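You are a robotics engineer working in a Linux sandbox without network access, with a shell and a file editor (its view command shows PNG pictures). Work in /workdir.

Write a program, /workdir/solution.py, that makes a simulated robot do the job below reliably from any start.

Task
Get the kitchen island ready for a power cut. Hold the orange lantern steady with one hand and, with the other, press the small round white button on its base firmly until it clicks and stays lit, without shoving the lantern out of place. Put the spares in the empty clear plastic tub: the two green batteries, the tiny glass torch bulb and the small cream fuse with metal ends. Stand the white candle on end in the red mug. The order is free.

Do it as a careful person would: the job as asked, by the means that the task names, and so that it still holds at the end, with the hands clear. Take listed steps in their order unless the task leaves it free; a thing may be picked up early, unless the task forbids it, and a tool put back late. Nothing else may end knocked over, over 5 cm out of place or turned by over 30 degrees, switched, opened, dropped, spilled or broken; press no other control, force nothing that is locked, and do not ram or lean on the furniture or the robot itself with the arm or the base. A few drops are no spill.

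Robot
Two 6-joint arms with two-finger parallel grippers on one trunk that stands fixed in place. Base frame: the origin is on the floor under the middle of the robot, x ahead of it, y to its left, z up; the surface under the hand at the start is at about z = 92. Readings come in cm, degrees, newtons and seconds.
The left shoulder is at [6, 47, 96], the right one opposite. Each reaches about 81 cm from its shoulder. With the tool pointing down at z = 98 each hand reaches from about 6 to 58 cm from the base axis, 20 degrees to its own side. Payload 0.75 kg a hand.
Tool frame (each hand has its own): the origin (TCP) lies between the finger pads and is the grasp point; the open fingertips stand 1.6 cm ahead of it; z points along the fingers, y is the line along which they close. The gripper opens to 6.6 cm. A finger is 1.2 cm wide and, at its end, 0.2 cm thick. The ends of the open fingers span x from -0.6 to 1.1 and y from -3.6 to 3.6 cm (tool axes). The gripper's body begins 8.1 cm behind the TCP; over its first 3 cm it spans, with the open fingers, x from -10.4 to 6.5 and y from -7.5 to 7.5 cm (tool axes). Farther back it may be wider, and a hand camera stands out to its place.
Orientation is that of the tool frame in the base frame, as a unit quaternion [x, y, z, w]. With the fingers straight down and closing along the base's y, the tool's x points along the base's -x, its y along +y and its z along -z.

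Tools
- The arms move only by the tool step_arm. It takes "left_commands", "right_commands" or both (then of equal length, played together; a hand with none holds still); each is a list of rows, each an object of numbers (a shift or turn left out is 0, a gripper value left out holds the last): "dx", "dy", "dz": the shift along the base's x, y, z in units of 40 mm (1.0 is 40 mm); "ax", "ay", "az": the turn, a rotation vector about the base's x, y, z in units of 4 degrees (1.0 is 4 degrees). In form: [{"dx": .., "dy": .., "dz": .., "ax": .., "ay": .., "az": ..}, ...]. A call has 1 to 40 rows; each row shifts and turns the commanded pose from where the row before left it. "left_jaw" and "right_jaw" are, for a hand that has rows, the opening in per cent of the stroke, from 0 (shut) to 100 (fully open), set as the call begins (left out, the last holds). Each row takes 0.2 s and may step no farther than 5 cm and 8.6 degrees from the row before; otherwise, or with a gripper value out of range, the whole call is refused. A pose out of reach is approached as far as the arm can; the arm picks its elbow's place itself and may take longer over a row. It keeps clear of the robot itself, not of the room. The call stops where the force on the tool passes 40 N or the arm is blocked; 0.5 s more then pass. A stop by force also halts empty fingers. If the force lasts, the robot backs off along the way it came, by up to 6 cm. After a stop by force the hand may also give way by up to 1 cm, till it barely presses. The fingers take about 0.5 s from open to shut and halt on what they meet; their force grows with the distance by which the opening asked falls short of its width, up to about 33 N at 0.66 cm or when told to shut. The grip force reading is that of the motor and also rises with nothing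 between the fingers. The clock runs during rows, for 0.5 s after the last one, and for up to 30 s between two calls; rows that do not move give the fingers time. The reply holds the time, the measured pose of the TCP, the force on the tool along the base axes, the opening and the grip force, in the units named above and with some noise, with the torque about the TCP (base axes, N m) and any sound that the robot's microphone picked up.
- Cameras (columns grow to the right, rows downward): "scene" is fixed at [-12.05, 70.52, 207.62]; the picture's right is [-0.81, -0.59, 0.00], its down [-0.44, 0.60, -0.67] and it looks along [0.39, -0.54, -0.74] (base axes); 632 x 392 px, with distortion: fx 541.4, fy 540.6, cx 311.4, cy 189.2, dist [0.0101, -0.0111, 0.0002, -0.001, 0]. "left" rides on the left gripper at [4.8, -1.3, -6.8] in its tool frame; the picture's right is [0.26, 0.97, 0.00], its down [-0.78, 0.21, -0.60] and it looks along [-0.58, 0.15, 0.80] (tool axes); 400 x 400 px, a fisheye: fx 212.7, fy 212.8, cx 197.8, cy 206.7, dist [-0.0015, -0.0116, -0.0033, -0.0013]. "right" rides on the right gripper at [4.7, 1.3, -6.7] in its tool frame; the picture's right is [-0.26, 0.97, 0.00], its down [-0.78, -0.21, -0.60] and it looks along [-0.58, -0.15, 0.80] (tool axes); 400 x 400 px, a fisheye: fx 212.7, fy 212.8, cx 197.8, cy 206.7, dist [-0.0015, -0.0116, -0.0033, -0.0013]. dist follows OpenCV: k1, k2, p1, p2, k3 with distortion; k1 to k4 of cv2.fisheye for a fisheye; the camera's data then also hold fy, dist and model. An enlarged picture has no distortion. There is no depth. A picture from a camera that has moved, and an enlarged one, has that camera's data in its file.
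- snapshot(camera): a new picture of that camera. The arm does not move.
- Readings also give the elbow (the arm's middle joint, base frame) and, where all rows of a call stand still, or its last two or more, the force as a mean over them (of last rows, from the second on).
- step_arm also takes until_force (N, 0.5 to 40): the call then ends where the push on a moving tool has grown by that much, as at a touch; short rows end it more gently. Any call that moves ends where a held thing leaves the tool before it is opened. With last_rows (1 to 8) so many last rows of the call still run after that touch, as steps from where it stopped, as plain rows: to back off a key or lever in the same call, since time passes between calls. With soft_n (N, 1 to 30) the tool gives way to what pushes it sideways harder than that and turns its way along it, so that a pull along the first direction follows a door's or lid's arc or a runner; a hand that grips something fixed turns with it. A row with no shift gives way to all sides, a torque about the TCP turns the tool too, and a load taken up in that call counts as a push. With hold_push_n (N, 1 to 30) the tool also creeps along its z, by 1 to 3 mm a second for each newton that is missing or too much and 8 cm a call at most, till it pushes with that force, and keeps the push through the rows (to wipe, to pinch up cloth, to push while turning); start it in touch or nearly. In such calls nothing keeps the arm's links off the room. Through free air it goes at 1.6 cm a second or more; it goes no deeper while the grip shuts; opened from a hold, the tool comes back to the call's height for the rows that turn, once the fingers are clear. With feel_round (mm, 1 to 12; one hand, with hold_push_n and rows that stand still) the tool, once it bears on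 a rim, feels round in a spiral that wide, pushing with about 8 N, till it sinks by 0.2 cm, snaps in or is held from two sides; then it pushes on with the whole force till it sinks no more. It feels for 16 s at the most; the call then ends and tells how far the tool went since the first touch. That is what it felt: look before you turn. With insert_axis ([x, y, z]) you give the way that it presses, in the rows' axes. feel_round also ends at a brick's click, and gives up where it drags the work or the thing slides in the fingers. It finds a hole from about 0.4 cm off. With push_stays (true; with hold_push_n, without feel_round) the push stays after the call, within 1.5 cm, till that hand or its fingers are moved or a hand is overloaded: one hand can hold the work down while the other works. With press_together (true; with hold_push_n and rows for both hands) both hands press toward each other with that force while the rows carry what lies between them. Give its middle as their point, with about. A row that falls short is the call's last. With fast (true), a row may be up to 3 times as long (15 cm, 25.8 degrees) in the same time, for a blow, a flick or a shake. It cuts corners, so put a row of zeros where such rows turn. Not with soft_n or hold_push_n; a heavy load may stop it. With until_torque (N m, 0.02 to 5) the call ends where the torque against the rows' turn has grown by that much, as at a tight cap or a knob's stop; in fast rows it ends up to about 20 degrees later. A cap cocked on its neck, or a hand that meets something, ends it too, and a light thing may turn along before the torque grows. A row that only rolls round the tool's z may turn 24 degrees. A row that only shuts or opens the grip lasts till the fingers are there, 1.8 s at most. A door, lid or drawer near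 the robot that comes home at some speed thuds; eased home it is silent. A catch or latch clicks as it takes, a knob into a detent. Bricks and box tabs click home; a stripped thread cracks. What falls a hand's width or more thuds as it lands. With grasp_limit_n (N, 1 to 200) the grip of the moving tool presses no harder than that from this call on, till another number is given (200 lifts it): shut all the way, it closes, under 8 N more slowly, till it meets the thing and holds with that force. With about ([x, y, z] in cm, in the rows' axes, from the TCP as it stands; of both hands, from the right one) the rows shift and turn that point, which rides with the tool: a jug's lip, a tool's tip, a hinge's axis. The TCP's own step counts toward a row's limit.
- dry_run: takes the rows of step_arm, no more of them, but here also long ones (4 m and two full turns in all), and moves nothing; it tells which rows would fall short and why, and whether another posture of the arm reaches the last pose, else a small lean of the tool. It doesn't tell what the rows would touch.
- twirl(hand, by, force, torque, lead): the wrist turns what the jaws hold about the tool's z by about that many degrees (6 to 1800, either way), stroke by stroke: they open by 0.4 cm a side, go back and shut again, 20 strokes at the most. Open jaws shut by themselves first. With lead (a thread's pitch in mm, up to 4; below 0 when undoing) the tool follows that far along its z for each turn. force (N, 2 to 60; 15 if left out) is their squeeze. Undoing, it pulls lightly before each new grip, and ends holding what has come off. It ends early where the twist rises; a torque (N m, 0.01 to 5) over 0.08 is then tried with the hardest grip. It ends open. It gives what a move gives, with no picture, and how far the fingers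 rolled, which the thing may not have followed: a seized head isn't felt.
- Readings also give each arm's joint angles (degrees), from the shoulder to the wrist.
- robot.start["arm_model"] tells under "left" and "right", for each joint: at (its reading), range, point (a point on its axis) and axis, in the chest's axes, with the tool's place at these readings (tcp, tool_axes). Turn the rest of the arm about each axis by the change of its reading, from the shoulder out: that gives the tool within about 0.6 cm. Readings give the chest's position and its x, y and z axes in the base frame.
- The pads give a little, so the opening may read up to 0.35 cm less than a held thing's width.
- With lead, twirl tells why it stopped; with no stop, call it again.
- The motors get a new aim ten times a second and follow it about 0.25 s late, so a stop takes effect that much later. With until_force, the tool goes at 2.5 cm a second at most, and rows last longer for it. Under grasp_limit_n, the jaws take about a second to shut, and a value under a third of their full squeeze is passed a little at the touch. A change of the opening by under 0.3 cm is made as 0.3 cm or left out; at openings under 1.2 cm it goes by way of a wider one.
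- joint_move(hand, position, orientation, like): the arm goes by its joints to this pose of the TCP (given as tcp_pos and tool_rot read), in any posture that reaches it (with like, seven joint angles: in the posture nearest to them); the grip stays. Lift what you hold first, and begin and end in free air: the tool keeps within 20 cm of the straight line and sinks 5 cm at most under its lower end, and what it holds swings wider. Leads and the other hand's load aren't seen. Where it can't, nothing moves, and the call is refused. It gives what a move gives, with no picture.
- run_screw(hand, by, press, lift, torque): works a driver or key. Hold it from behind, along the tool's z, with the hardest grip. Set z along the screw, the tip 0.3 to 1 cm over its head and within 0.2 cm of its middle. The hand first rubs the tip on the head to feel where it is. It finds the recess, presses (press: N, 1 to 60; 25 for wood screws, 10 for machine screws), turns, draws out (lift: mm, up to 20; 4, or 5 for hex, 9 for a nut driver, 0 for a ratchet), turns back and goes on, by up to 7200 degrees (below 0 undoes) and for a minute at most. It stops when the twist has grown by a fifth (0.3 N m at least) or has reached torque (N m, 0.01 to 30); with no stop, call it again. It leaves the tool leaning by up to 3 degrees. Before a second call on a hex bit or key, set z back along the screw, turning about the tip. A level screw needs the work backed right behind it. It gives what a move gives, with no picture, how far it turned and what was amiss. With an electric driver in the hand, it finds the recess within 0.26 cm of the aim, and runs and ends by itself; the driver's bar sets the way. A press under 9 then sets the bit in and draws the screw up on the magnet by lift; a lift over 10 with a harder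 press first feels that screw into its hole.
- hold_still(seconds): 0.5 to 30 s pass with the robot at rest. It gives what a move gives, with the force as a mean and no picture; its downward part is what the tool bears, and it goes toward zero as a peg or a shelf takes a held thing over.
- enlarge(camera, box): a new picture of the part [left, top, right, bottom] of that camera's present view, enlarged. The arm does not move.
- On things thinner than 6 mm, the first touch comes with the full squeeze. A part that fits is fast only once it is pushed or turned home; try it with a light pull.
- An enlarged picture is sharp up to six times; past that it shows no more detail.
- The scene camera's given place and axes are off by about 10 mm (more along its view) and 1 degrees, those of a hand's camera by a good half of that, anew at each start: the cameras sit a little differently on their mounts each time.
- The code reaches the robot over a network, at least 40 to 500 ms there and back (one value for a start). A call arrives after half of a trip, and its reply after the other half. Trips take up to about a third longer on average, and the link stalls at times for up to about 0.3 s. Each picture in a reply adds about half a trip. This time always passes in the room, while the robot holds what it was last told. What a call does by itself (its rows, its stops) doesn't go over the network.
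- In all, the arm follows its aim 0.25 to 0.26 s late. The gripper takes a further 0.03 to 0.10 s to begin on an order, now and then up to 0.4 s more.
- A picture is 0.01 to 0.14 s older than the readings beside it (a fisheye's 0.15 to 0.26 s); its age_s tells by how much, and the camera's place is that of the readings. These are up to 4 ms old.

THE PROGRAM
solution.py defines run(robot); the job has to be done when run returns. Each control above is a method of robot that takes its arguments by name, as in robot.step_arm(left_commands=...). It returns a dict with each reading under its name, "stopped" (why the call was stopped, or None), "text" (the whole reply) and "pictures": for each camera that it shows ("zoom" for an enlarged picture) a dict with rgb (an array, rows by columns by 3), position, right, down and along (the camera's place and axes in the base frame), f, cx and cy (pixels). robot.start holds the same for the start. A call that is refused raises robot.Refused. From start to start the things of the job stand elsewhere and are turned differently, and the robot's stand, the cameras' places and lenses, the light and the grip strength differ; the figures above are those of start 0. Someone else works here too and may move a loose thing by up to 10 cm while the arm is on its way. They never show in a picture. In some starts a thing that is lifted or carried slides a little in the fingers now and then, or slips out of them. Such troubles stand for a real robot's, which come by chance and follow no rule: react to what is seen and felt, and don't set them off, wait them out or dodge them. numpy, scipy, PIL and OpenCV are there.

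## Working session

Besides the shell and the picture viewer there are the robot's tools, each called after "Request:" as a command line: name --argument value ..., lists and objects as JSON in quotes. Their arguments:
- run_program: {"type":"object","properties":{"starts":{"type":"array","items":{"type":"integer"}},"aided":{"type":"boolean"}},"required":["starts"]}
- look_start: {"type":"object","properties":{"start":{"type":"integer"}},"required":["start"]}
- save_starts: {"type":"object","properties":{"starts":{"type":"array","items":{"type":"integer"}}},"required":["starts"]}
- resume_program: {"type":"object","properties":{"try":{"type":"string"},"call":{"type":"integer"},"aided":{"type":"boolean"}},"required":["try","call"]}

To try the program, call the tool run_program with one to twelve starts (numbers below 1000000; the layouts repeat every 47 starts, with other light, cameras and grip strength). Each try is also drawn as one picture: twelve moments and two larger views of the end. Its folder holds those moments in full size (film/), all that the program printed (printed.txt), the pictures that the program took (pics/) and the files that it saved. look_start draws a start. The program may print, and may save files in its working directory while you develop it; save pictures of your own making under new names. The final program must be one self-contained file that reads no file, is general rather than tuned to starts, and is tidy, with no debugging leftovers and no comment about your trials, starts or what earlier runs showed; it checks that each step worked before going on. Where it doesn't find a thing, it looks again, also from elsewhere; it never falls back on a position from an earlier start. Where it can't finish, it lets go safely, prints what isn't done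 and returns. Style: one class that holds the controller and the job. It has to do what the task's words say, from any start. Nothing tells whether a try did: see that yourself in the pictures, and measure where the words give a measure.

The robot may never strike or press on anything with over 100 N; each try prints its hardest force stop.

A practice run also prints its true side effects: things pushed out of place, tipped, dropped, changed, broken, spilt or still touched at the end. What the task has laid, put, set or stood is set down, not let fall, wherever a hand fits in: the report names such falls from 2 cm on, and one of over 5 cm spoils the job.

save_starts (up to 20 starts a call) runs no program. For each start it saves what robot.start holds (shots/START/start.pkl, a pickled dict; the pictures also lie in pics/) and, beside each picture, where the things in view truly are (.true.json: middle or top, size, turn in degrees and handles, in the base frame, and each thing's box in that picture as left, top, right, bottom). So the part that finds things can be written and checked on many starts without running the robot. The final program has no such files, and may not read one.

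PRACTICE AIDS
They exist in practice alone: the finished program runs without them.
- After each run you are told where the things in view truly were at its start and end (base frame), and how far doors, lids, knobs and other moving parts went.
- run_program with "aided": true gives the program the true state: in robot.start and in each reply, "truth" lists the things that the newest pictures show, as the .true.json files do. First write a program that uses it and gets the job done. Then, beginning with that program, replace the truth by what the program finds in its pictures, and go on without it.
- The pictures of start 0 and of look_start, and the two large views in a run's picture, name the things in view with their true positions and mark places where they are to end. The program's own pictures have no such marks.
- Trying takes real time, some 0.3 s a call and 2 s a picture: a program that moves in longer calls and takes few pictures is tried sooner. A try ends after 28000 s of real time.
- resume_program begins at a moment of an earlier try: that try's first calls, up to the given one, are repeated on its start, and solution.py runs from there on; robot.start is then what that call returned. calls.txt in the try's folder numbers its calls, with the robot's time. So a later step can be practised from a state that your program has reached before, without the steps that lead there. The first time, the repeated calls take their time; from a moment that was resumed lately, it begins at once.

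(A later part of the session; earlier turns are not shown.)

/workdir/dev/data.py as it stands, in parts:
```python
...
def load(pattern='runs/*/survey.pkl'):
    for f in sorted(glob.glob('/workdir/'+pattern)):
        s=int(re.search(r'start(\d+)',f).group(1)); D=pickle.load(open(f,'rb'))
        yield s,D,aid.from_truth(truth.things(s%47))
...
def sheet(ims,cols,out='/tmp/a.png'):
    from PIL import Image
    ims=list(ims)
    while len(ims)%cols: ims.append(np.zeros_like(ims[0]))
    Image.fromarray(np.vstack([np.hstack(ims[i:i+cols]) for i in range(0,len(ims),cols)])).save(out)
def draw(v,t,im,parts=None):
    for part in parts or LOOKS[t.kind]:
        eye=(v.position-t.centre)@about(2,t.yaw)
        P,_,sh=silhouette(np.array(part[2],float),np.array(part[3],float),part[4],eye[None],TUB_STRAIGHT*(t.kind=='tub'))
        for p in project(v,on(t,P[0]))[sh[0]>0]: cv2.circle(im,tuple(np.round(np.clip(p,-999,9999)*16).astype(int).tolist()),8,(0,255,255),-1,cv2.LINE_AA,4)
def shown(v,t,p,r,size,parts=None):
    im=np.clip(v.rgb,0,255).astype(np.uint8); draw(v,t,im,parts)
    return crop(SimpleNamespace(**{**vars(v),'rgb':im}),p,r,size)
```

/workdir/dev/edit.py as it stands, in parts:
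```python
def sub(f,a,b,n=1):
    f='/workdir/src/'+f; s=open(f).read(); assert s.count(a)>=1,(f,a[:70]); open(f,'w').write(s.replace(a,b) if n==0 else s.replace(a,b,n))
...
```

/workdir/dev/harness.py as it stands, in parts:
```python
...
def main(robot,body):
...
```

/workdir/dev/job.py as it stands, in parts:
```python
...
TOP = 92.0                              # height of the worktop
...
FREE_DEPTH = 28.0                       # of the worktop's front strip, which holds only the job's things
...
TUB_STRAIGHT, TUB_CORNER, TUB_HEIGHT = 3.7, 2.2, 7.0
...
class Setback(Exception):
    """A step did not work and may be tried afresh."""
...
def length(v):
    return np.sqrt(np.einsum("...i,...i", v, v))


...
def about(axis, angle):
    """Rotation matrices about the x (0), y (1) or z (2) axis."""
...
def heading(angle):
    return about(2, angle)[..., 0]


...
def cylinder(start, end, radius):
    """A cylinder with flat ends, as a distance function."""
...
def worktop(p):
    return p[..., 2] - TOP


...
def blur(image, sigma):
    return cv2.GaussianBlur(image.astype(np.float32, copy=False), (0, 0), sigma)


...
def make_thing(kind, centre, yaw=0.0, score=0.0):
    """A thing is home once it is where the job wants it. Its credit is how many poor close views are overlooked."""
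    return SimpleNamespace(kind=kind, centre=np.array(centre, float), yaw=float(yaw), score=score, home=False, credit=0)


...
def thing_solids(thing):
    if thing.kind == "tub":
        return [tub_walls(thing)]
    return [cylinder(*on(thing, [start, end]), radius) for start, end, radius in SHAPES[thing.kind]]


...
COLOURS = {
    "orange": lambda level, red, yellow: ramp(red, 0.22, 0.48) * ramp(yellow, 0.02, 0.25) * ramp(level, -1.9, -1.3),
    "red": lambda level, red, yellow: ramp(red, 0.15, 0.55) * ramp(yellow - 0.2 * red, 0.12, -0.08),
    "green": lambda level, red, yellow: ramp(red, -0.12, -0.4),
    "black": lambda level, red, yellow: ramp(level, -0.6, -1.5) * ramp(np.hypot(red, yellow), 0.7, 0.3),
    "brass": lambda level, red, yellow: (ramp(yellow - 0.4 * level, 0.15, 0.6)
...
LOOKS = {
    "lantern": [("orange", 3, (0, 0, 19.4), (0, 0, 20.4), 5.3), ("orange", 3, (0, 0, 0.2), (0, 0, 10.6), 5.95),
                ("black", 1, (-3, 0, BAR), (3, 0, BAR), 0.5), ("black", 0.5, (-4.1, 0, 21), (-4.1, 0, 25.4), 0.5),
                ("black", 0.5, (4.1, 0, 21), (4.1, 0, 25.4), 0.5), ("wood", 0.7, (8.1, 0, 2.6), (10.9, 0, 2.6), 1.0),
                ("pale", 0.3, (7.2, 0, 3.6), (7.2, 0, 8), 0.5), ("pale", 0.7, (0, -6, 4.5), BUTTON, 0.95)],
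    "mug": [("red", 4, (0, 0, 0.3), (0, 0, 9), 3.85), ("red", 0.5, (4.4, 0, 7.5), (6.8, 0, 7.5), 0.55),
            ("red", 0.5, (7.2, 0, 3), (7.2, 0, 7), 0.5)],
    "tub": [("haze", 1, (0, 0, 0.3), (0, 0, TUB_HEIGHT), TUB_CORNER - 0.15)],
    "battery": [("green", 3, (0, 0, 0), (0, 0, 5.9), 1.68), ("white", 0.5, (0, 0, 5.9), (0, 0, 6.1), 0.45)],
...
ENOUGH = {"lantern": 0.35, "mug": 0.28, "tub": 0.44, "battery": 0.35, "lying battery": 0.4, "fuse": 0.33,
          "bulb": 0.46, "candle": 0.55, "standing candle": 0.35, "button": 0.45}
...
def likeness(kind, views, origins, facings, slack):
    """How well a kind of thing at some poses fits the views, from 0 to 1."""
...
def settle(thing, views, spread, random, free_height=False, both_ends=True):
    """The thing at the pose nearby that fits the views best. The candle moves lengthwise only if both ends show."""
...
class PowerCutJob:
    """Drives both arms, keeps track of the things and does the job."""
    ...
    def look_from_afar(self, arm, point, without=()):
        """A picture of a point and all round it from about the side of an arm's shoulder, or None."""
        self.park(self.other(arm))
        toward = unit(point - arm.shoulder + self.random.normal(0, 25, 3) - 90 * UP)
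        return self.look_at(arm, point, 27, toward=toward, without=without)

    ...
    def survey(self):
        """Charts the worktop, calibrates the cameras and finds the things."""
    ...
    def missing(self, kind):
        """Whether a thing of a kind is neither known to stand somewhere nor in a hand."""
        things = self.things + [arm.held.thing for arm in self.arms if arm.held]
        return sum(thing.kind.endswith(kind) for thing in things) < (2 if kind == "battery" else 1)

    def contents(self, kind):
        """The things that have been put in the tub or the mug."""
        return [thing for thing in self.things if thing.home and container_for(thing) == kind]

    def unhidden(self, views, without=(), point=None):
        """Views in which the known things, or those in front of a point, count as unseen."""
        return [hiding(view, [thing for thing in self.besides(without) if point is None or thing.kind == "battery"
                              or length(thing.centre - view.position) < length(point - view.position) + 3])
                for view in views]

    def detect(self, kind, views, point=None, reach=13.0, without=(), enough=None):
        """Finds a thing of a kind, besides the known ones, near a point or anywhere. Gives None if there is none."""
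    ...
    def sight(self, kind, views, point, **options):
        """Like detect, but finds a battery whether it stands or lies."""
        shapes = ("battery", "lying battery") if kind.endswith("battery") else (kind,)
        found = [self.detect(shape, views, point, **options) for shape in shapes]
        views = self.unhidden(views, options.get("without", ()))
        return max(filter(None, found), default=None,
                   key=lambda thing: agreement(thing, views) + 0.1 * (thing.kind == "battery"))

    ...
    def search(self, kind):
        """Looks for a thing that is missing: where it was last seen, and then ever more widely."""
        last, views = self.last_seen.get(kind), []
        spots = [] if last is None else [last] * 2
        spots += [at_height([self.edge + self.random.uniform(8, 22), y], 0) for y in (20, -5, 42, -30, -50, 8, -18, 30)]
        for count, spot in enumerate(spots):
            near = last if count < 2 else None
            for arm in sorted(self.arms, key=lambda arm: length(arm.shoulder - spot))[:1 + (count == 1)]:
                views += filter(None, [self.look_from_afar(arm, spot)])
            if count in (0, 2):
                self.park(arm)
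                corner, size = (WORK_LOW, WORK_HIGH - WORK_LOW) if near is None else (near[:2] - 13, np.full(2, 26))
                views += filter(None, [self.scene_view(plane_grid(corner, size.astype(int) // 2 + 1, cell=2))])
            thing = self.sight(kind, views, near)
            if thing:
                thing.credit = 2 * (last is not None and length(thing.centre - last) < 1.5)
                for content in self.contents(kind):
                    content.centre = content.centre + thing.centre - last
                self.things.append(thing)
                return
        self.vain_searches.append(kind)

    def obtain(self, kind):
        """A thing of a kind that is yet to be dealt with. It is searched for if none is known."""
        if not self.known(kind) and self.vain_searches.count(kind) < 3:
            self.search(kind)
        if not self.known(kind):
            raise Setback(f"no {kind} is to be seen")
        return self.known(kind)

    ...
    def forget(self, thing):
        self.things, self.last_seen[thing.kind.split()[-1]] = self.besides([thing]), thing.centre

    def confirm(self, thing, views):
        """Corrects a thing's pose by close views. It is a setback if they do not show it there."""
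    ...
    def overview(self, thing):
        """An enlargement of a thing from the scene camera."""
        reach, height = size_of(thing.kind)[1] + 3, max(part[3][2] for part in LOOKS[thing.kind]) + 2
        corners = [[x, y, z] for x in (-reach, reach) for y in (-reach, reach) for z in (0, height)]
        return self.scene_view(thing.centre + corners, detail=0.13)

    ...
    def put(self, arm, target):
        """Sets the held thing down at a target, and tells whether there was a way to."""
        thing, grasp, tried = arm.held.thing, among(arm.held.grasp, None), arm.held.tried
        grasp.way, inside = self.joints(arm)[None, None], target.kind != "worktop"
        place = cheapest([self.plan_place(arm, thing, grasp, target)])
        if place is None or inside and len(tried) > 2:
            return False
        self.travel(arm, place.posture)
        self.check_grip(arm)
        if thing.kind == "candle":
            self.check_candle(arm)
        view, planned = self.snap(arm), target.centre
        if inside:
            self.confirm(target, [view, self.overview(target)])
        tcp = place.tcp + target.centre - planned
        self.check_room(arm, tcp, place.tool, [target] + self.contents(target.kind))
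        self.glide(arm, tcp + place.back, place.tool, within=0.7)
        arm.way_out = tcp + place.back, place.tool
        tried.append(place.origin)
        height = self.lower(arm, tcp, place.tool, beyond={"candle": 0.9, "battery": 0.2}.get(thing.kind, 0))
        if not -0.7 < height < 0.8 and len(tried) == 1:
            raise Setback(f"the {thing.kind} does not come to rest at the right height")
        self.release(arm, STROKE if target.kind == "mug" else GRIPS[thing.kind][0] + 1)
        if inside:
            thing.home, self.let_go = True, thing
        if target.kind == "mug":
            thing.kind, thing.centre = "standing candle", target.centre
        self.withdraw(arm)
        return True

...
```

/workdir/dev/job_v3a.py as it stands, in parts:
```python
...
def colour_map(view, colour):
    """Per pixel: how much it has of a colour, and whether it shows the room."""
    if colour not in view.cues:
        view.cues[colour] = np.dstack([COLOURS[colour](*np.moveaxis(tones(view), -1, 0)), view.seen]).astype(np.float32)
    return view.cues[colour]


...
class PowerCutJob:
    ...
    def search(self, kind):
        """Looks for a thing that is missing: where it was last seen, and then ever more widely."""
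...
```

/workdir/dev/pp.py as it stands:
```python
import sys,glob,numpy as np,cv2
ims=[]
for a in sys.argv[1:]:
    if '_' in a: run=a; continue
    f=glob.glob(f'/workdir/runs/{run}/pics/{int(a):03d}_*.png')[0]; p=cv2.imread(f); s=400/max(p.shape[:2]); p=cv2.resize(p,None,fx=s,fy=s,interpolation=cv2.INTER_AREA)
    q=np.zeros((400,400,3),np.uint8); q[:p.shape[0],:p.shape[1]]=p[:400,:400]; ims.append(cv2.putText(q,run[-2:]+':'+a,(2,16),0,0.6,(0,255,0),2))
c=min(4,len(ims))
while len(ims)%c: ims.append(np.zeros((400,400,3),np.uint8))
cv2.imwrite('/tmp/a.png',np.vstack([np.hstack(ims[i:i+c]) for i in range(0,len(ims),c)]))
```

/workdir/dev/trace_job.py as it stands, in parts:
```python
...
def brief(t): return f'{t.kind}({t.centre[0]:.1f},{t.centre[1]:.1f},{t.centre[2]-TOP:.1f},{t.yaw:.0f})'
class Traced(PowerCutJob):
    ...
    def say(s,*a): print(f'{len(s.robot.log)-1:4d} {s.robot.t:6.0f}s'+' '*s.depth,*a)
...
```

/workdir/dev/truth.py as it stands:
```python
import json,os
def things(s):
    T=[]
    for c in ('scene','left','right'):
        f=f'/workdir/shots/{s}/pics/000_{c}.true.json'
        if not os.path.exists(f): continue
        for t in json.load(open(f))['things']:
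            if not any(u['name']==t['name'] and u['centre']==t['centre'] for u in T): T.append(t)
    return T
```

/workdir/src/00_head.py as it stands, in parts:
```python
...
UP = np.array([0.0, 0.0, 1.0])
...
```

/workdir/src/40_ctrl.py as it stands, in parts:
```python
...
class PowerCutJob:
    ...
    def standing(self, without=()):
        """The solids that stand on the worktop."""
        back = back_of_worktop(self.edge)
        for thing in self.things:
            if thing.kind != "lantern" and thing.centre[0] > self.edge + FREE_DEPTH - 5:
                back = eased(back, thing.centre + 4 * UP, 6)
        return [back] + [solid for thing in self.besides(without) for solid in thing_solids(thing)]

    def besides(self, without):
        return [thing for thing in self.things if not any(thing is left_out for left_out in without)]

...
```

Request:
run_program --starts '[20049]' --aided true

```text
start 20049: the program ran to its end; ended at 344 s after 208 calls; force stops 0; side effects: none; picture: runs/059_start20049/film.png
truly, at the start (base frame, cm): wind-up lantern middle [53.0, -18.4, 105.4], turned 172.0 degrees; lantern switch middle [53.9, -12.1, 96.5], slid to -0.0 (shut 0.0, open 0.4); torch battery middle [43.8, 28.9, 95.0], turned -108.0 degrees; food tub middle [53.2, 3.9, 95.5], turned 101.0 degrees; torch battery middle [58.4, 31.1, 95.0], turned 34.0 degrees; torch bulb middle [40.3, 4.1, 92.6], turned -173.0 degrees; cartridge fuse middle [37.9, 11.7, 92.7], turned 164.0 degrees; household candle middle [39.9, -34.9, 93.0], turned -37.0 degrees; red mug middle [56.4, -33.7, 96.5], turned 106.0 degrees; sugar cane stick middle [64.2, 43.0, 93.4], turned -175.0 degrees
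truly, at the end (base frame, cm): wind-up lantern middle [53.0, -18.4, 105.4], turned 172.0 degrees; lantern switch middle [53.9, -12.1, 96.5], slid to -0.0 (shut 0.0, open 0.4); torch battery middle [53.8, 2.2, 95.4], turned -42.0 degrees; food tub middle [53.2, 3.9, 95.5], turned 101.0 degrees; torch battery middle [51.3, 5.8, 95.4], turned -45.0 degrees; torch bulb middle [58.2, 1.7, 93.0], turned 22.0 degrees; cartridge fuse middle [55.2, 5.2, 93.1], turned 28.0 degrees; household candle middle [57.3, -35.7, 100.6], turned -24.0 degrees; red mug middle [56.4, -33.7, 96.5], turned 106.0 degrees; lantern crank middle [44.2, -17.1, 95.5], turned to 0.0 degrees (shut 0.0, open 360.0)
truly, parts that move: lantern switch slides from 0 (shut) to 4 (open) mm: -0 at the start, -0 to -0 on the way, -0 at the end; lantern crank turns from 0 (shut) to 360 (open) degrees: 0 at the start, 0 to 0 on the way, 0 at the end; island bowl cupboard left drawer slides from 0 (shut) to 300 (open) mm: 0 at the start, 0 to 0 on the way, 0 at the end; cane mill crank turns from 0 (shut) to 360 (open) degrees: -0 at the start, -0 to -0 on the way, -0 at the end; island bowl cupboard right drawer slides from 0 (shut) to 300 (open) mm: 0 at the start, 0 to 0 on the way, 0 at the end; island gadget cupboard left drawer slides from 0 (shut) to 300 (open) mm: 0 at the start, 0 to 0 on the way, 0 at the end; island gadget cupboard right drawer slides from 0 (shut) to 300 (open) mm: 0 at the start, 0 to 0 on the way, 0 at the end
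aborted
```

```bash
cd /workdir; cp dev/job.py solution.py; grep -E "tub|SETBACK" runs/059_start20049/log.txt | grep -v plan | cut -c1-170; cat dev/replay.py
```

```text
  28     43s    tub(53.6,4.4,0.0,-76) 0.66 err(0.4,0.5,-177) z3.5 t0
  31     57s deliver fuse tub
  31     57s  check_delivery tub
  42     78s  put left tub
  45     87s   confirm tub(53.6,4.4,0.0,-76) -> tub(53.1,4.2,0.0,-74) 0.52 reg err(-0.1,0.3,-175) z3.5 t0
  50     94s SETBACK the fuse does not come to rest at the right height
  54     98s deliver fuse tub
  54     98s  check_delivery tub
  54     98s  put left tub
  57    101s   confirm tub(53.1,4.2,0.0,-74) -> tub(53.2,4.2,0.0,-74) 0.52 reg err(0.0,0.3,-175) z3.5 t0
  65    112s  check_delivery tub
  69    118s   confirm tub(53.2,4.2,0.0,-74) -> tub(53.5,4.3,0.0,-75) 0.44 reg err(0.3,0.4,-176) z3.5 t0
  71    120s deliver bulb tub
  71    120s  check_delivery tub
  79    137s  put left tub
  82    141s   confirm tub(53.5,4.3,0.0,-75) -> tub(52.8,4.1,0.0,-75) 0.54 UNREG err(-0.4,0.2,-176) z3.5 t0
  92    154s  check_delivery tub
  96    160s   confirm tub(52.8,4.1,0.0,-75) -> tub(53.5,4.3,0.0,-75) 0.56 reg err(0.3,0.4,-176) z3.5 t0
  98    163s deliver battery tub
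  98    163s  check_delivery tub
 108    178s  put left tub
 111    183s   confirm tub(53.5,4.3,0.0,-75) -> tub(52.3,6.1,0.0,-68) 0.51 UNREG err(-0.9,2.2,-169) z3.5 t0
 123    200s  check_delivery tub
 127    206s   confirm tub(52.3,6.1,0.0,-68) -> tub(53.6,4.4,0.0,-76) 0.51 reg err(0.4,0.5,-177) z3.5 t0
 129    209s deliver battery tub 2
 129    209s  check_delivery tub
 139    224s  put left tub
 142    228s   confirm tub(53.6,4.4,0.0,-76) -> tub(53.7,4.5,0.0,-72) 0.61 reg err(0.5,0.6,-173) z3.5 t0
 147    234s SETBACK the battery does not come to rest at the right height
 151    239s deliver battery tub 2
 151    239s  check_delivery tub
 151    239s  put left tub
 154    241s   confirm tub(53.7,4.5,0.0,-72) -> tub(53.7,4.5,0.0,-74) 0.61 reg err(0.5,0.6,-175) z3.5 t0
 162    252s  check_delivery tub
 166    262s   confirm tub(53.7,4.5,0.0,-74) -> tub(53.6,4.2,0.0,-78) 0.44 reg err(0.4,0.3,-179) z3.5 t0
"""Replays a run with the job.py stored in its folder; keeps the views given to detect/confirm for experiments."""
import sys,pickle,importlib.util,io,contextlib,os
sys.path.insert(0,'/workdir/dev')
run=os.path.abspath(sys.argv[1]); spec=importlib.util.spec_from_file_location('job',run+'/job.py'); job=importlib.util.module_from_spec(spec); sys.modules['job']=job; spec.loader.exec_module(job)
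import trace_job,harness,copy
from types import SimpleNamespace
os.chdir('/tmp'); cases=[]
def bare(v): return v and SimpleNamespace(**{k:({} if k=='cues' else x) for k,x in vars(v).items() if k!='arm'})
class R(trace_job.Traced):
    def keep(s,what,kind,views,point,k):
        cases.append(dict(n=len(s.robot.log)-1,what=what,kind=kind,views=[bare(v) for v in views],point=point,reach=k.get('reach'),
            things=copy.deepcopy(s.besides(k.get('without',()))),left_out=copy.deepcopy(list(k.get('without',()))),edge=s.edge,truth=copy.deepcopy(s.truth)))
    def sight(s,kind,views,point,**k): s.keep('sight',kind,views,point,k); return super().sight(kind,views,point,**k)
    def confirm(s,thing,views,**k): s.keep('confirm',thing.kind,views,thing.centre,dict(without=[thing])); return super().confirm(thing,views,**k)
    def magnified(s,view,point,radius):
        z=super().magnified(view,point,radius); s.keep('wick','candle',[view,z],point,{}); return z
rec=harness.Recorder(harness.Replay(run,int(sys.argv[2]) if len(sys.argv)>2 else None))
with contextlib.redirect_stdout(io.StringIO()):
    try: R(rec).run(); e='done'
    except harness.End as x: e=x
print(e,len(cases),'cases'); pickle.dump(cases,open(run+'/cases.pkl','wb'))
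```

```bash
cd /workdir; time python3 dev/replay.py runs/059_start20049; cat > /tmp/t3.py <<'E'
import sys,json; sys.path.insert(0,'/workdir/dev')
from data import *
import job
job.ENOUGH['tub']=0.001
D=pickle.load(open('runs/059_start20049/survey.pkl','rb')); C=pickle.load(open('runs/059_start20049/cases.pkl','rb'))
J=PowerCutJob.__new__(PowerCutJob); J.edge=D['edge']; J.random=np.random.default_rng(0)
print('edge',J.edge,FREE_DEPTH)
for c in C:
    if c['kind']=='tub':
        J.things=c['things']; t=c['left_out'][0]; tr=make_thing('tub',[53.4,4.2,TOP],101)
        U=J.unhidden([v for v in c['views'] if v],[x for x in J.things if x.home],t.centre)
        f=J.detect('tub',[v for v in c['views'] if v],tr.centre)
        print(c['n'],'per view at truth',[round(float(likeness('tub',[u],tr.centre[None],about(2,[101]),0.45)[0]),2) for u in U],[ (settle(tr,[u],0.7,J.random).centre-tr.centre)[:2] for u in U],'detect',f and (f.centre-tr.centre,round(f.score,2)))
J.things=C[-1]['things']; print([(t.kind,t.centre[:2],t.home) for t in J.things])
J.things=[t for t in J.things if t.kind!='tub']
for views in (D['views'],D['views'][:1],D['views'][:3]):
    f=J.detect('tub',views); print(f and (f.centre,f.score))
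E
python3 /tmp/t3.py; python3 dev/pp.py 058_start20049 196 200 203 205 209 212 219 228
```

```text
end 30 cases
edge 35.0 28.0
45 per view at truth [0.41, 0.12] [array([-0.21,  0.16]), array([-0.68, -0.12])] detect (array([0.92, 1.53, 0.  ]), 0.51)
57 per view at truth [0.55, 0.14] [array([-0.1 ,  0.06]), array([-0.62, -0.16])] detect (array([-0.18,  0.05,  0.  ]), 0.57)
69 per view at truth [0.54, 0.08] [array([0.15, 0.1 ]), array([-0.98,  0.62])] detect (array([0.16, 0.12, 0.  ]), 0.44)
82 per view at truth [0.0, 0.06] [array([-0.43, -0.72]), array([-0.61, -0.08])] detect (array([-7.46, -7.2 ,  0.  ]), 0.35)
96 per view at truth [0.76, 0.07] [array([0.07, 0.14]), array([-2. ,  0.4])] detect (array([0.07, 0.12, 0.  ]), 0.55)
111 per view at truth [0.0, 0.06] [array([-0.11, -0.03]), array([-0.67,  0.07])] detect (array([-1.35,  0.41,  0.  ]), 0.46)
127 per view at truth [0.56, 0.1] [array([0.24, 0.18]), array([-2.02,  0.4 ])] detect (array([0.24, 0.2 , 0.  ]), 0.48)
142 per view at truth [0.72, 0.14] [array([0.26, 0.26]), array([-2.13,  0.54])] detect (array([-2.18,  2.4 ,  0.  ]), 0.4)
154 per view at truth [0.69, 0.18] [array([0.27, 0.28]), array([-2.08,  0.54])] detect (array([-2.34,  3.07,  0.  ]), 0.43)
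166 per view at truth [0.61, 0.09] [array([ 0.19, -0.01]), array([-1.87,  0.5 ])] detect (array([-6.01, -0.76,  0.  ]), 0.35)
[('lantern', array([ 53.31, -17.82]), False), ('tub', array([53.58,  4.17]), False), ('fuse', array([55.02,  5.88]), True), ('bulb', array([58.34,  2.52]), True), ('battery', array([53.68,  2.99]), True), ('battery', array([51.19,  6.4 ]), True), ('standing candle', array([ 57.45, -34.98]), True)]
(array([53.59,  4.42, 92.  ]), 0.654744229729091)
(array([44.54,  2.82, 92.  ]), 0.3834619290183231)
(array([44.54,  2.6 , 92.  ]), 0.3875132880777071)
real	0m58.390s
user	0m57.784s
sys	0m1.126s
```

View /tmp/a.png

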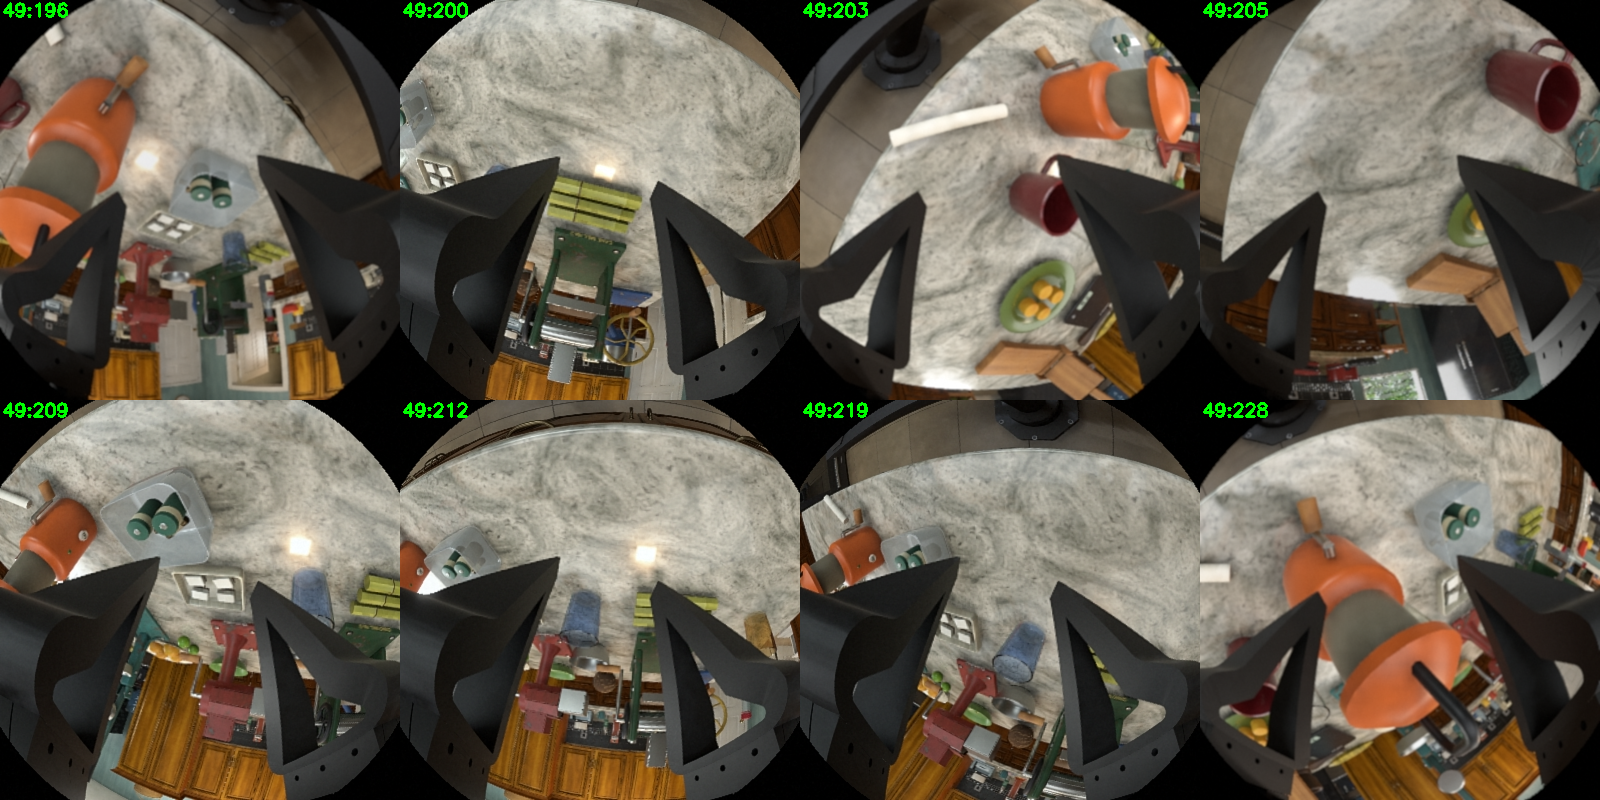

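```bash
cd /workdir; cat > /tmp/t4.py <<'E'
import sys,json; sys.path.insert(0,'/workdir/dev')
from data import *
C=pickle.load(open('runs/059_start20049/cases.pkl','rb')); ims=[]; hs=[]
for c in C:
    if c['kind']=='tub' and c['n'] in (82,111,166):
        tr=make_thing('tub',[53.4,4.2,TOP],101)
        for v in c['views']:
            v.cues={}; h=np.clip(colour_map(v,'haze')[...,:1],0,2.5).repeat(3,2)*100*(0.4+0.6*v.seen[...,None])
            for out,w in ((ims,v),(hs,SimpleNamespace(**{**vars(v),'rgb':h}))):
                w=SimpleNamespace(**{**vars(w),'seen':np.ones_like(v.seen)})
                x=shown(w,tr,tr.centre+3*UP,11,270)
                if x is None or v.model=='fisheye':
                    im=np.clip(w.rgb,0,255).astype(np.uint8).copy(); draw(w,tr,im); x=cv2.resize(im,(270,270),interpolation=cv2.INTER_AREA)
                out.append(x)
sheet(ims+hs,6)
E
python3 /tmp/t4.py; grep -n "TUB_" src/00_head.py
```

```text
36:TUB_STRAIGHT, TUB_CORNER, TUB_HEIGHT = 3.7, 2.2, 7.0
37:TUB_FLOOR, MUG_FLOOR = 0.4, 0.6
```

View /tmp/a.png

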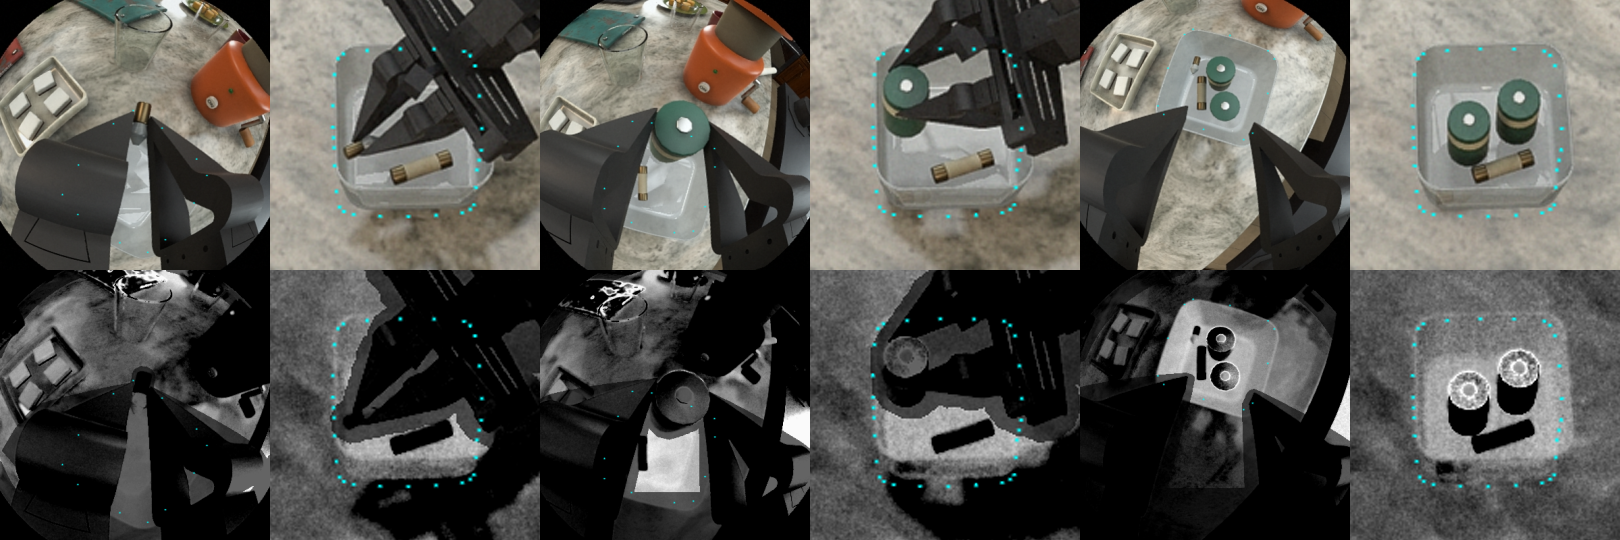

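```bash
cd /workdir; cat > /tmp/t5.py <<'E'
import glob,re,numpy as np
np.set_printoptions(precision=2,suppress=True,linewidth=200)
pat=re.compile(r'confirm (tub|mug)\(([-\d.]+),([-\d.]+),[-\d.]+,([-\d]+)\) -> \w+\(([-\d.]+),([-\d.]+),[-\d.]+,([-\d]+)\) ([-\d.]+) (\w+) err\(([-\d.]+),([-\d.]+)')
R={}
for f in sorted(glob.glob('runs/0[345]*/log.txt')):
    last=''; tr={}
    for l in open(f):
        if ' put ' in l: last='put'
        if 'check_delivery' in l or 'inspect' in l: last='look'
        m=pat.search(l)
        if m:
            k=m.group(1); g=m.groups(); old=np.array(g[1:3],float); new=np.array(g[4:6],float); err=np.array(g[9:11],float); true=new-err
            R.setdefault((k,last,g[8]),[]).append((np.hypot(*(new-old)),np.hypot(*(old-true)),np.hypot(*err),float(g[7])))
            if k in tr and np.hypot(*(tr[k]-true))>1.5: print('MOVED',f,k,tr[k],true,last)
            tr[k]=true
for k,v in sorted(R.items()):
    v=np.array(v); print(k,len(v),'shift',np.percentile(v[:,0],[50,90,97,100]),'err before',np.percentile(v[:,1],[50,90,97,100]),'after',np.percentile(v[:,2],[50,90,97,100]),'score',np.percentile(v[:,3],[0,3,50]))
E
python3 /tmp/t5.py; grep -h -o "the [a-z ]* does not show where it was" runs/*/printed.txt runs/*/log.txt | sort | uniq -c; grep -l "the tub does not show where\|the mug does not show where" runs/*/printed.txt runs/*/log.txt
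```

```text
MOVED runs/035_start1001/log.txt tub [ 46.8 -10.2] [45.2 -8.8] look
('mug', '', 'reg') 30 shift [0.1  0.22 0.22 0.22] err before [0.58 1.22 1.42 1.49] after [0.58 1.22 1.42 1.42] score [0.65 0.69 0.74]
('mug', 'look', 'reg') 81 shift [0.28 0.54 1.19 1.58] err before [0.51 0.92 1.4  2.04] after [0.5  0.81 0.94 1.04] score [0.46 0.49 0.67]
('mug', 'put', 'UNREG') 56 shift [0.31 0.79 1.37 1.61] err before [0.51 0.84 1.04 1.3 ] after [0.56 1.1  1.47 2.12] score [0.09 0.12 0.47]
('mug', 'put', 'reg') 27 shift [0.22 0.45 0.53 0.63] err before [0.54 0.88 2.83 8.58] after [0.54 0.78 2.53 8.58] score [0.01 0.28 0.55]
('tub', 'look', 'UNREG') 31 shift [0.45 0.8  1.45 1.6 ] err before [0.42 0.81 1.03 1.08] after [0.51 0.82 0.93 1.3 ] score [0.39 0.43 0.6 ]
('tub', 'look', 'reg') 230 shift [0.25 0.72 0.96 2.14] err before [0.69 1.05 1.34 2.38] after [0.64 1.02 1.34 1.7 ] score [0.37 0.4  0.65]
('tub', 'put', 'UNREG') 110 shift [0.45 1.1  1.24 2.16] err before [0.63 0.98 1.21 1.63] after [0.63 1.   1.25 2.38] score [0.45 0.5  0.69]
('tub', 'put', 'reg') 152 shift [0.32 0.89 1.12 2.01] err before [0.71 1.12 1.44 1.84] after [0.72 1.11 1.4  1.7 ] score [0.35 0.46 0.71]
     30 the battery does not show where it was
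     26 the bulb does not show where it was
     32 the candle does not show where it was
     16 the fuse does not show where it was
      6 the lantern does not show where it was
      1 the lying battery does not show where it was
      9 the mug does not show where it was
      8 the tub does not show where it was
runs/031_start42/printed.txt
runs/033_start12012/printed.txt
runs/054_start20030/printed.txt
runs/055_start20045/printed.txt
runs/058_start20049/printed.txt
runs/019_start6/log.txt
runs/027_start196/log.txt
runs/028_start196/log.txt
runs/028_start202/log.txt
runs/029_start215/log.txt
runs/029_start218/log.txt
runs/038_start308/log.txt
runs/041_start320/log.txt
runs/041_start327/log.txt
runs/057_start21159/log.txt
```

```bash
cd /workdir; for f in runs/019_start6 runs/028_start196 runs/028_start202 runs/029_start215 runs/029_start218 runs/038_start308 runs/041_start320 runs/041_start327 runs/057_start21159; do echo == $f; grep -h -B2 -A5 -E "the (tub|mug) does not show where" $f/log.txt | grep -E "confirm|SETBACK|detect" | cut -c1-150; done; grep -H -E "the (tub|mug) does not show where" runs/*/printed.txt
```

```text
== runs/019_start6
 819   1468s   confirm tub(20.2,39.3,0.0,28) -> tub(20.2,39.3,0.0,28) 0.00 reg err(-46.0,24.3,126) z3.5 t0
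 819   1468s SETBACK the tub does not show where it was
 824   1474s  detect tub ('tub(25.0,25.8,0.0,99)', 0.65, 'err(-41.2,10.8,-163) z3.5 t0')
 827   1477s   confirm tub(25.0,25.8,0.0,99) -> tub(25.0,25.8,0.0,99) -0.04 reg err(-41.2,10.8,-163) z3.5 t0
 827   1477s SETBACK the tub does not show where it was
== runs/028_start196
 173    322s   confirm mug(59.7,-35.8,0.0,52) -> mug(59.7,-35.8,0.0,52) 0.01 UNREG err(-0.9,-0.2,-1) z4.5 t0
 173    322s SETBACK the mug does not show where it was
 178    328s  detect mug ('mug(59.8,-35.9,0.0,53)', 0.61, 'err(-0.9,-0.3,-0) z4.5 t0')
== runs/028_start202
  41     92s   confirm tub(47.1,-9.7,0.0,-106) -> tub(47.1,-9.7,0.0,-106) 0.19 reg err(-1.3,-8.8,3) z3.5 t0
  41     92s SETBACK the tub does not show where it was
  46     98s  detect tub ('tub(48.6,-1.4,0.0,68)', 0.56, 'err(0.2,-0.5,177) z3.5 t0')
== runs/029_start215
  76    179s   confirm tub(53.1,4.7,0.0,-74) -> tub(53.1,4.7,0.0,-74) 0.35 UNREG err(-0.1,0.8,-175) z3.5 t0
  76    179s SETBACK the tub does not show where it was
  81    185s  detect tub ('tub(53.4,4.5,0.0,104)', 0.56, 'err(0.2,0.6,3) z3.5 t0')
== runs/029_start218
  91    198s   confirm tub(51.7,9.0,0.0,156) -> tub(51.7,9.0,0.0,156) 0.27 UNREG err(0.4,-0.1,171) z3.5 t0
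  91    198s SETBACK the tub does not show where it was
  96    206s  detect tub ('tub(52.3,8.7,0.0,76)', 0.66, 'err(1.0,-0.4,91) z3.5 t0')
== runs/038_start308
  49     97s   confirm mug(51.5,-35.6,0.0,-153) -> mug(51.5,-35.6,0.0,-153) 0.10 UNREG err(-0.3,-0.0,-0) z4.5 t0
  49     97s SETBACK the mug does not show where it was
  54    104s  detect mug ('mug(52.0,-36.8,0.0,-163)', 0.48, 'err(-0.5,0.1,1) z4.5 t0')
== runs/041_start320
 182    346s   confirm mug(43.9,-46.6,0.0,146) -> mug(43.9,-46.6,0.0,146) 0.09 UNREG err(-0.1,-0.3,0) z4.5 t0
 182    346s SETBACK the mug does not show where it was
 187    354s  detect mug ('mug(43.9,-46.7,0.0,147)', 0.62, 'err(-0.0,-0.4,1) z4.5 t0')
== runs/041_start327
 167    325s   confirm mug(53.3,-41.3,0.0,165) -> mug(53.3,-41.3,0.0,165) 0.17 UNREG err(0.5,-0.1,-0) z4.5 t0
 167    325s SETBACK the mug does not show where it was
 172    334s  detect mug ('mug(53.1,-41.3,0.0,164)', 0.5, 'err(0.3,-0.1,-1) z4.5 t0')
== runs/057_start21159
 167    311s   confirm mug(46.5,-31.6,0.0,-165) -> mug(46.5,-31.6,0.0,-165) 0.01 reg err(-4.5,7.3,0) z4.5 t0
 167    311s SETBACK the mug does not show where it was
 172    318s  detect mug ('mug(51.2,-39.2,0.0,-164)', 0.66, 'err(0.2,-0.3,1) z4.5 t0')
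runs/031_start42/printed.txt:Setback: the mug does not show where it was.
runs/033_start12012/printed.txt:Setback: the tub does not show where it was.
runs/054_start20030/printed.txt:Setback: the mug does not show where it was.
runs/055_start20045/printed.txt:Setback: the mug does not show where it was.
runs/058_start20049/printed.txt:Setback: the tub does not show where it was.
```

```bash
cd /workdir; ls runs/*/cases.pkl | wc -l; cat > dev/tub_eval3.py <<'E'
import sys,json; sys.path.insert(0,'/workdir/dev')
from data import *
import job
part=int(sys.argv[1]); variants=eval(sys.argv[2]); haze=job.COLOURS['haze']; res={}
files=sorted(glob.glob('runs/*/cases.pkl'))[-36:]
for f in files[part::2]:
    C=[c for c in pickle.load(open(f,'rb')) if c['kind']=='tub' and c['what']=='confirm']
    for c in C:
        views=[v for v in c['views'] if v]; t=c['left_out'][0]; T=[x for x in c['truth'] if x.kind=='tub']
        if not T or length(T[0].centre-t.centre)>2.5: continue
        J=PowerCutJob.__new__(PowerCutJob); J.things=c['things']
        for gain,sig,z in variants:
            rnd=np.random.default_rng(0)
            job.COLOURS['haze']=(lambda l,r,y:gain*blur(haze(l,r,y),sig)) if sig else (lambda l,r,y:gain*haze(l,r,y))
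            job.LOOKS['tub']=[('haze',1,(0,0,z),(0,0,TUB_HEIGHT),TUB_CORNER-0.15)]
            U=J.unhidden(views,[x for x in J.things if x.home],t.centre)
            true=settle(t,U,0.7,rnd); mv=[]
            for a in range(2):
                st=make_thing('tub',t.centre+heading(rnd.uniform(0,360))*rnd.uniform(4,10),t.yaw); m=settle(st,U,0.7,rnd)
                mv.append(m.score*(length(m.centre-st.centre)<2.5))
            res.setdefault(str((gain,sig,z)),[]).append([true.score,length(true.centre-T[0].centre),*mv])
json.dump(res,open(f'/tmp/tubc{part}.json','w'))
E
cat > /tmp/rep3.py <<'E'
import json,numpy as np
np.set_printoptions(precision=2,suppress=True,linewidth=200)
a,b=(json.load(open(f'/tmp/tubc{i}.json')) for i in (0,1))
for v in a:
    x=np.array(a[v]+b[v]); mv=x[:,2:].ravel(); print(v,len(x),'true',np.percentile(x[:,0],[0,1,3,10,50]),'err',np.percentile(x[:,1],[50,90,97,100]),'moved',np.percentile(mv,[50,80,90,95,99]),'moved pass at 1% true',(mv>np.percentile(x[:,0],1)).mean().round(3))
E
time (for p in 0 1; do OMP_NUM_THREADS=1 timeout 560 python3 dev/tub_eval3.py $p "[(1,0,0.3),(1,0,1.0),(1,0,1.8),(2,1,0.3),(2,1,1.0),(1.5,1,1.0)]" & done; wait); python3 /tmp/rep3.py
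```

```text
10
(1, 0, 0.3) 70 true [0.37 0.42 0.44 0.48 0.66] err [0.52 0.96 1.06 1.36] moved [0.2  0.28 0.32 0.36 0.5 ] moved pass at 1% true 0.021
(1, 0, 1.0) 70 true [0.41 0.43 0.44 0.47 0.66] err [0.51 0.81 0.92 1.65] moved [0.2  0.29 0.32 0.37 0.49] moved pass at 1% true 0.014
(1, 0, 1.8) 70 true [0.29 0.39 0.45 0.49 0.64] err [0.56 0.89 0.94 1.48] moved [0.2  0.27 0.3  0.39 0.44] moved pass at 1% true 0.05
(2, 1, 0.3) 70 true [0.52 0.54 0.57 0.61 0.8 ] err [0.5  0.97 1.13 1.24] moved [0.31 0.41 0.48 0.55 0.66] moved pass at 1% true 0.057
(2, 1, 1.0) 70 true [0.53 0.54 0.55 0.58 0.8 ] err [0.43 0.89 1.04 1.77] moved [0.31 0.41 0.45 0.54 0.69] moved pass at 1% true 0.043
(1.5, 1, 1.0) 70 true [0.5  0.51 0.52 0.55 0.75] err [0.48 0.88 0.97 1.72] moved [0.27 0.35 0.43 0.49 0.68] moved pass at 1% true 0.036
real	0m15.519s
user	0m28.018s
sys	0m0.325s
```

```bash
cd /workdir; PYTHONPATH=dev python3 - <<'E'
from edit import sub
sub('35_find.py','"tub": [("haze", 1, (0, 0, 0.3),','"tub": [("haze", 1, (0, 0, 1),')
sub('60_track.py','''        last, views = self.last_seen.get(kind), []
''','''        last, inside, views = self.last_seen.get(kind), self.contents(kind), []
''')
sub('60_track.py','[self.look_from_afar(arm, spot)])','[self.look_from_afar(arm, spot, inside)])')
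sub('60_track.py','''            thing = self.sight(kind, views, near)
''','''            thing = self.sight(kind, views, near, without=inside)
''')
sub('60_track.py','for content in self.contents(kind):','for content in inside:')
sub('70_carry.py','''            self.confirm(target, [view, self.overview(target)])
''','''            self.confirm(target, [view, self.overview(target)])
            target.centre = (target.centre + planned) / 2       # the hand hides much of it from both cameras
''')
sub('40_ctrl.py','''        """The solids that stand on the worktop."""
''','''        """The solids that stand on the worktop. A container that a search has missed may still be where it was."""
''')
sub('40_ctrl.py','''        return [back] + [solid for thing in self.besides(without) for solid in thing_solids(thing)]
''','''        missed = [cylinder(spot, spot + 9 * UP, 8) for kind, spot in self.last_seen.items()
                  if kind in ("tub", "mug") and self.missing(kind) and kind in self.vain_searches]
        return [back] + missed + [solid for thing in self.besides(without) for solid in thing_solids(thing)]
''')
E
bash dev/build.sh; cat > /tmp/t6.py <<'E'
import sys,json; sys.path.insert(0,'/workdir/dev')
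from data import *
import job
job.ENOUGH['tub']=0.001
for f in ['runs/059_start20049/cases.pkl']+sorted(glob.glob('runs/*/cases.pkl'))[:-1]:
  out=[]
  for c in pickle.load(open(f,'rb')):
    if c['kind']=='tub' and c['what']=='confirm' and any(x.home and 'battery' in x.kind for x in c['things']):
        J=PowerCutJob.__new__(PowerCutJob); J.edge=c['edge']; J.random=np.random.default_rng(0)
        J.things=c['things']; t=c['left_out'][0]; V=[v for v in c['views'] if v]
        r=[J.detect('tub',V,t.centre,without=w) for w in ((),J.contents('tub'))]
        out.append('|'.join(f'{length(x.centre-t.centre):.1f}:{x.score:.2f}' if x else '-' for x in r))
  print(f.split('/')[1],*out)
E
python3 /tmp/t6.py
```

```text
059_start20049 2.2:0.50|2.2:0.49 2.5:0.47|0.1:0.61 3.8:0.47|0.1:0.60 4.7:0.33|1.4:0.43
018_start14 6.3:0.47|0.3:0.72
018_start4 3.0:0.42|0.6:0.63
019_start1 0.8:0.51|0.4:0.52 0.3:0.60|0.3:0.59 6.1:0.48|0.5:0.45
019_start11 0.1:0.62|0.1:0.61 0.4:0.79|0.6:0.77 2.8:0.43|0.1:0.68
019_start14 0.2:0.62|0.2:0.63 0.1:0.67|0.1:0.67 0.1:0.53|0.1:0.56
020_start1 0.1:0.57|0.1:0.64 0.5:0.56|0.5:0.55 1.3:0.43|0.1:0.51
020_start25 0.3:0.77|0.3:0.77 0.1:0.73|0.2:0.70 0.1:0.73|0.1:0.73
020_start6 0.1:0.78|0.1:0.78 3.0:0.51|3.0:0.49 0.2:0.77|0.1:0.77
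020_start9 0.4:0.74|0.3:0.74 0.3:0.76|0.3:0.76 0.2:0.70|0.2:0.69
```

```bash
cd /workdir; cat > dev/forgetful.py <<'E'
import sys,shutil; sys.path.insert(0,'/workdir/dev')
import trace_job, harness
class T(trace_job.Traced):
    dropped=False
    def light_lantern(s):
        if not s.dropped:
            s.dropped=True
            for kind in ('tub','mug','tub'):
                s.say('FORGET',kind); s.forget(s.obtain(kind)); t=s.obtain(kind); s.say('FOUND',trace_job.brief(t),round(t.score,2),s.true(t))
            raise trace_job.Setback('test')
        super().light_lantern()
def run(robot):
    shutil.copy('/workdir/dev/job.py','job.py')
    harness.main(robot, lambda r: T(r).run())
E
cp dev/forgetful.py solution.py
```

```text
(no output)
```

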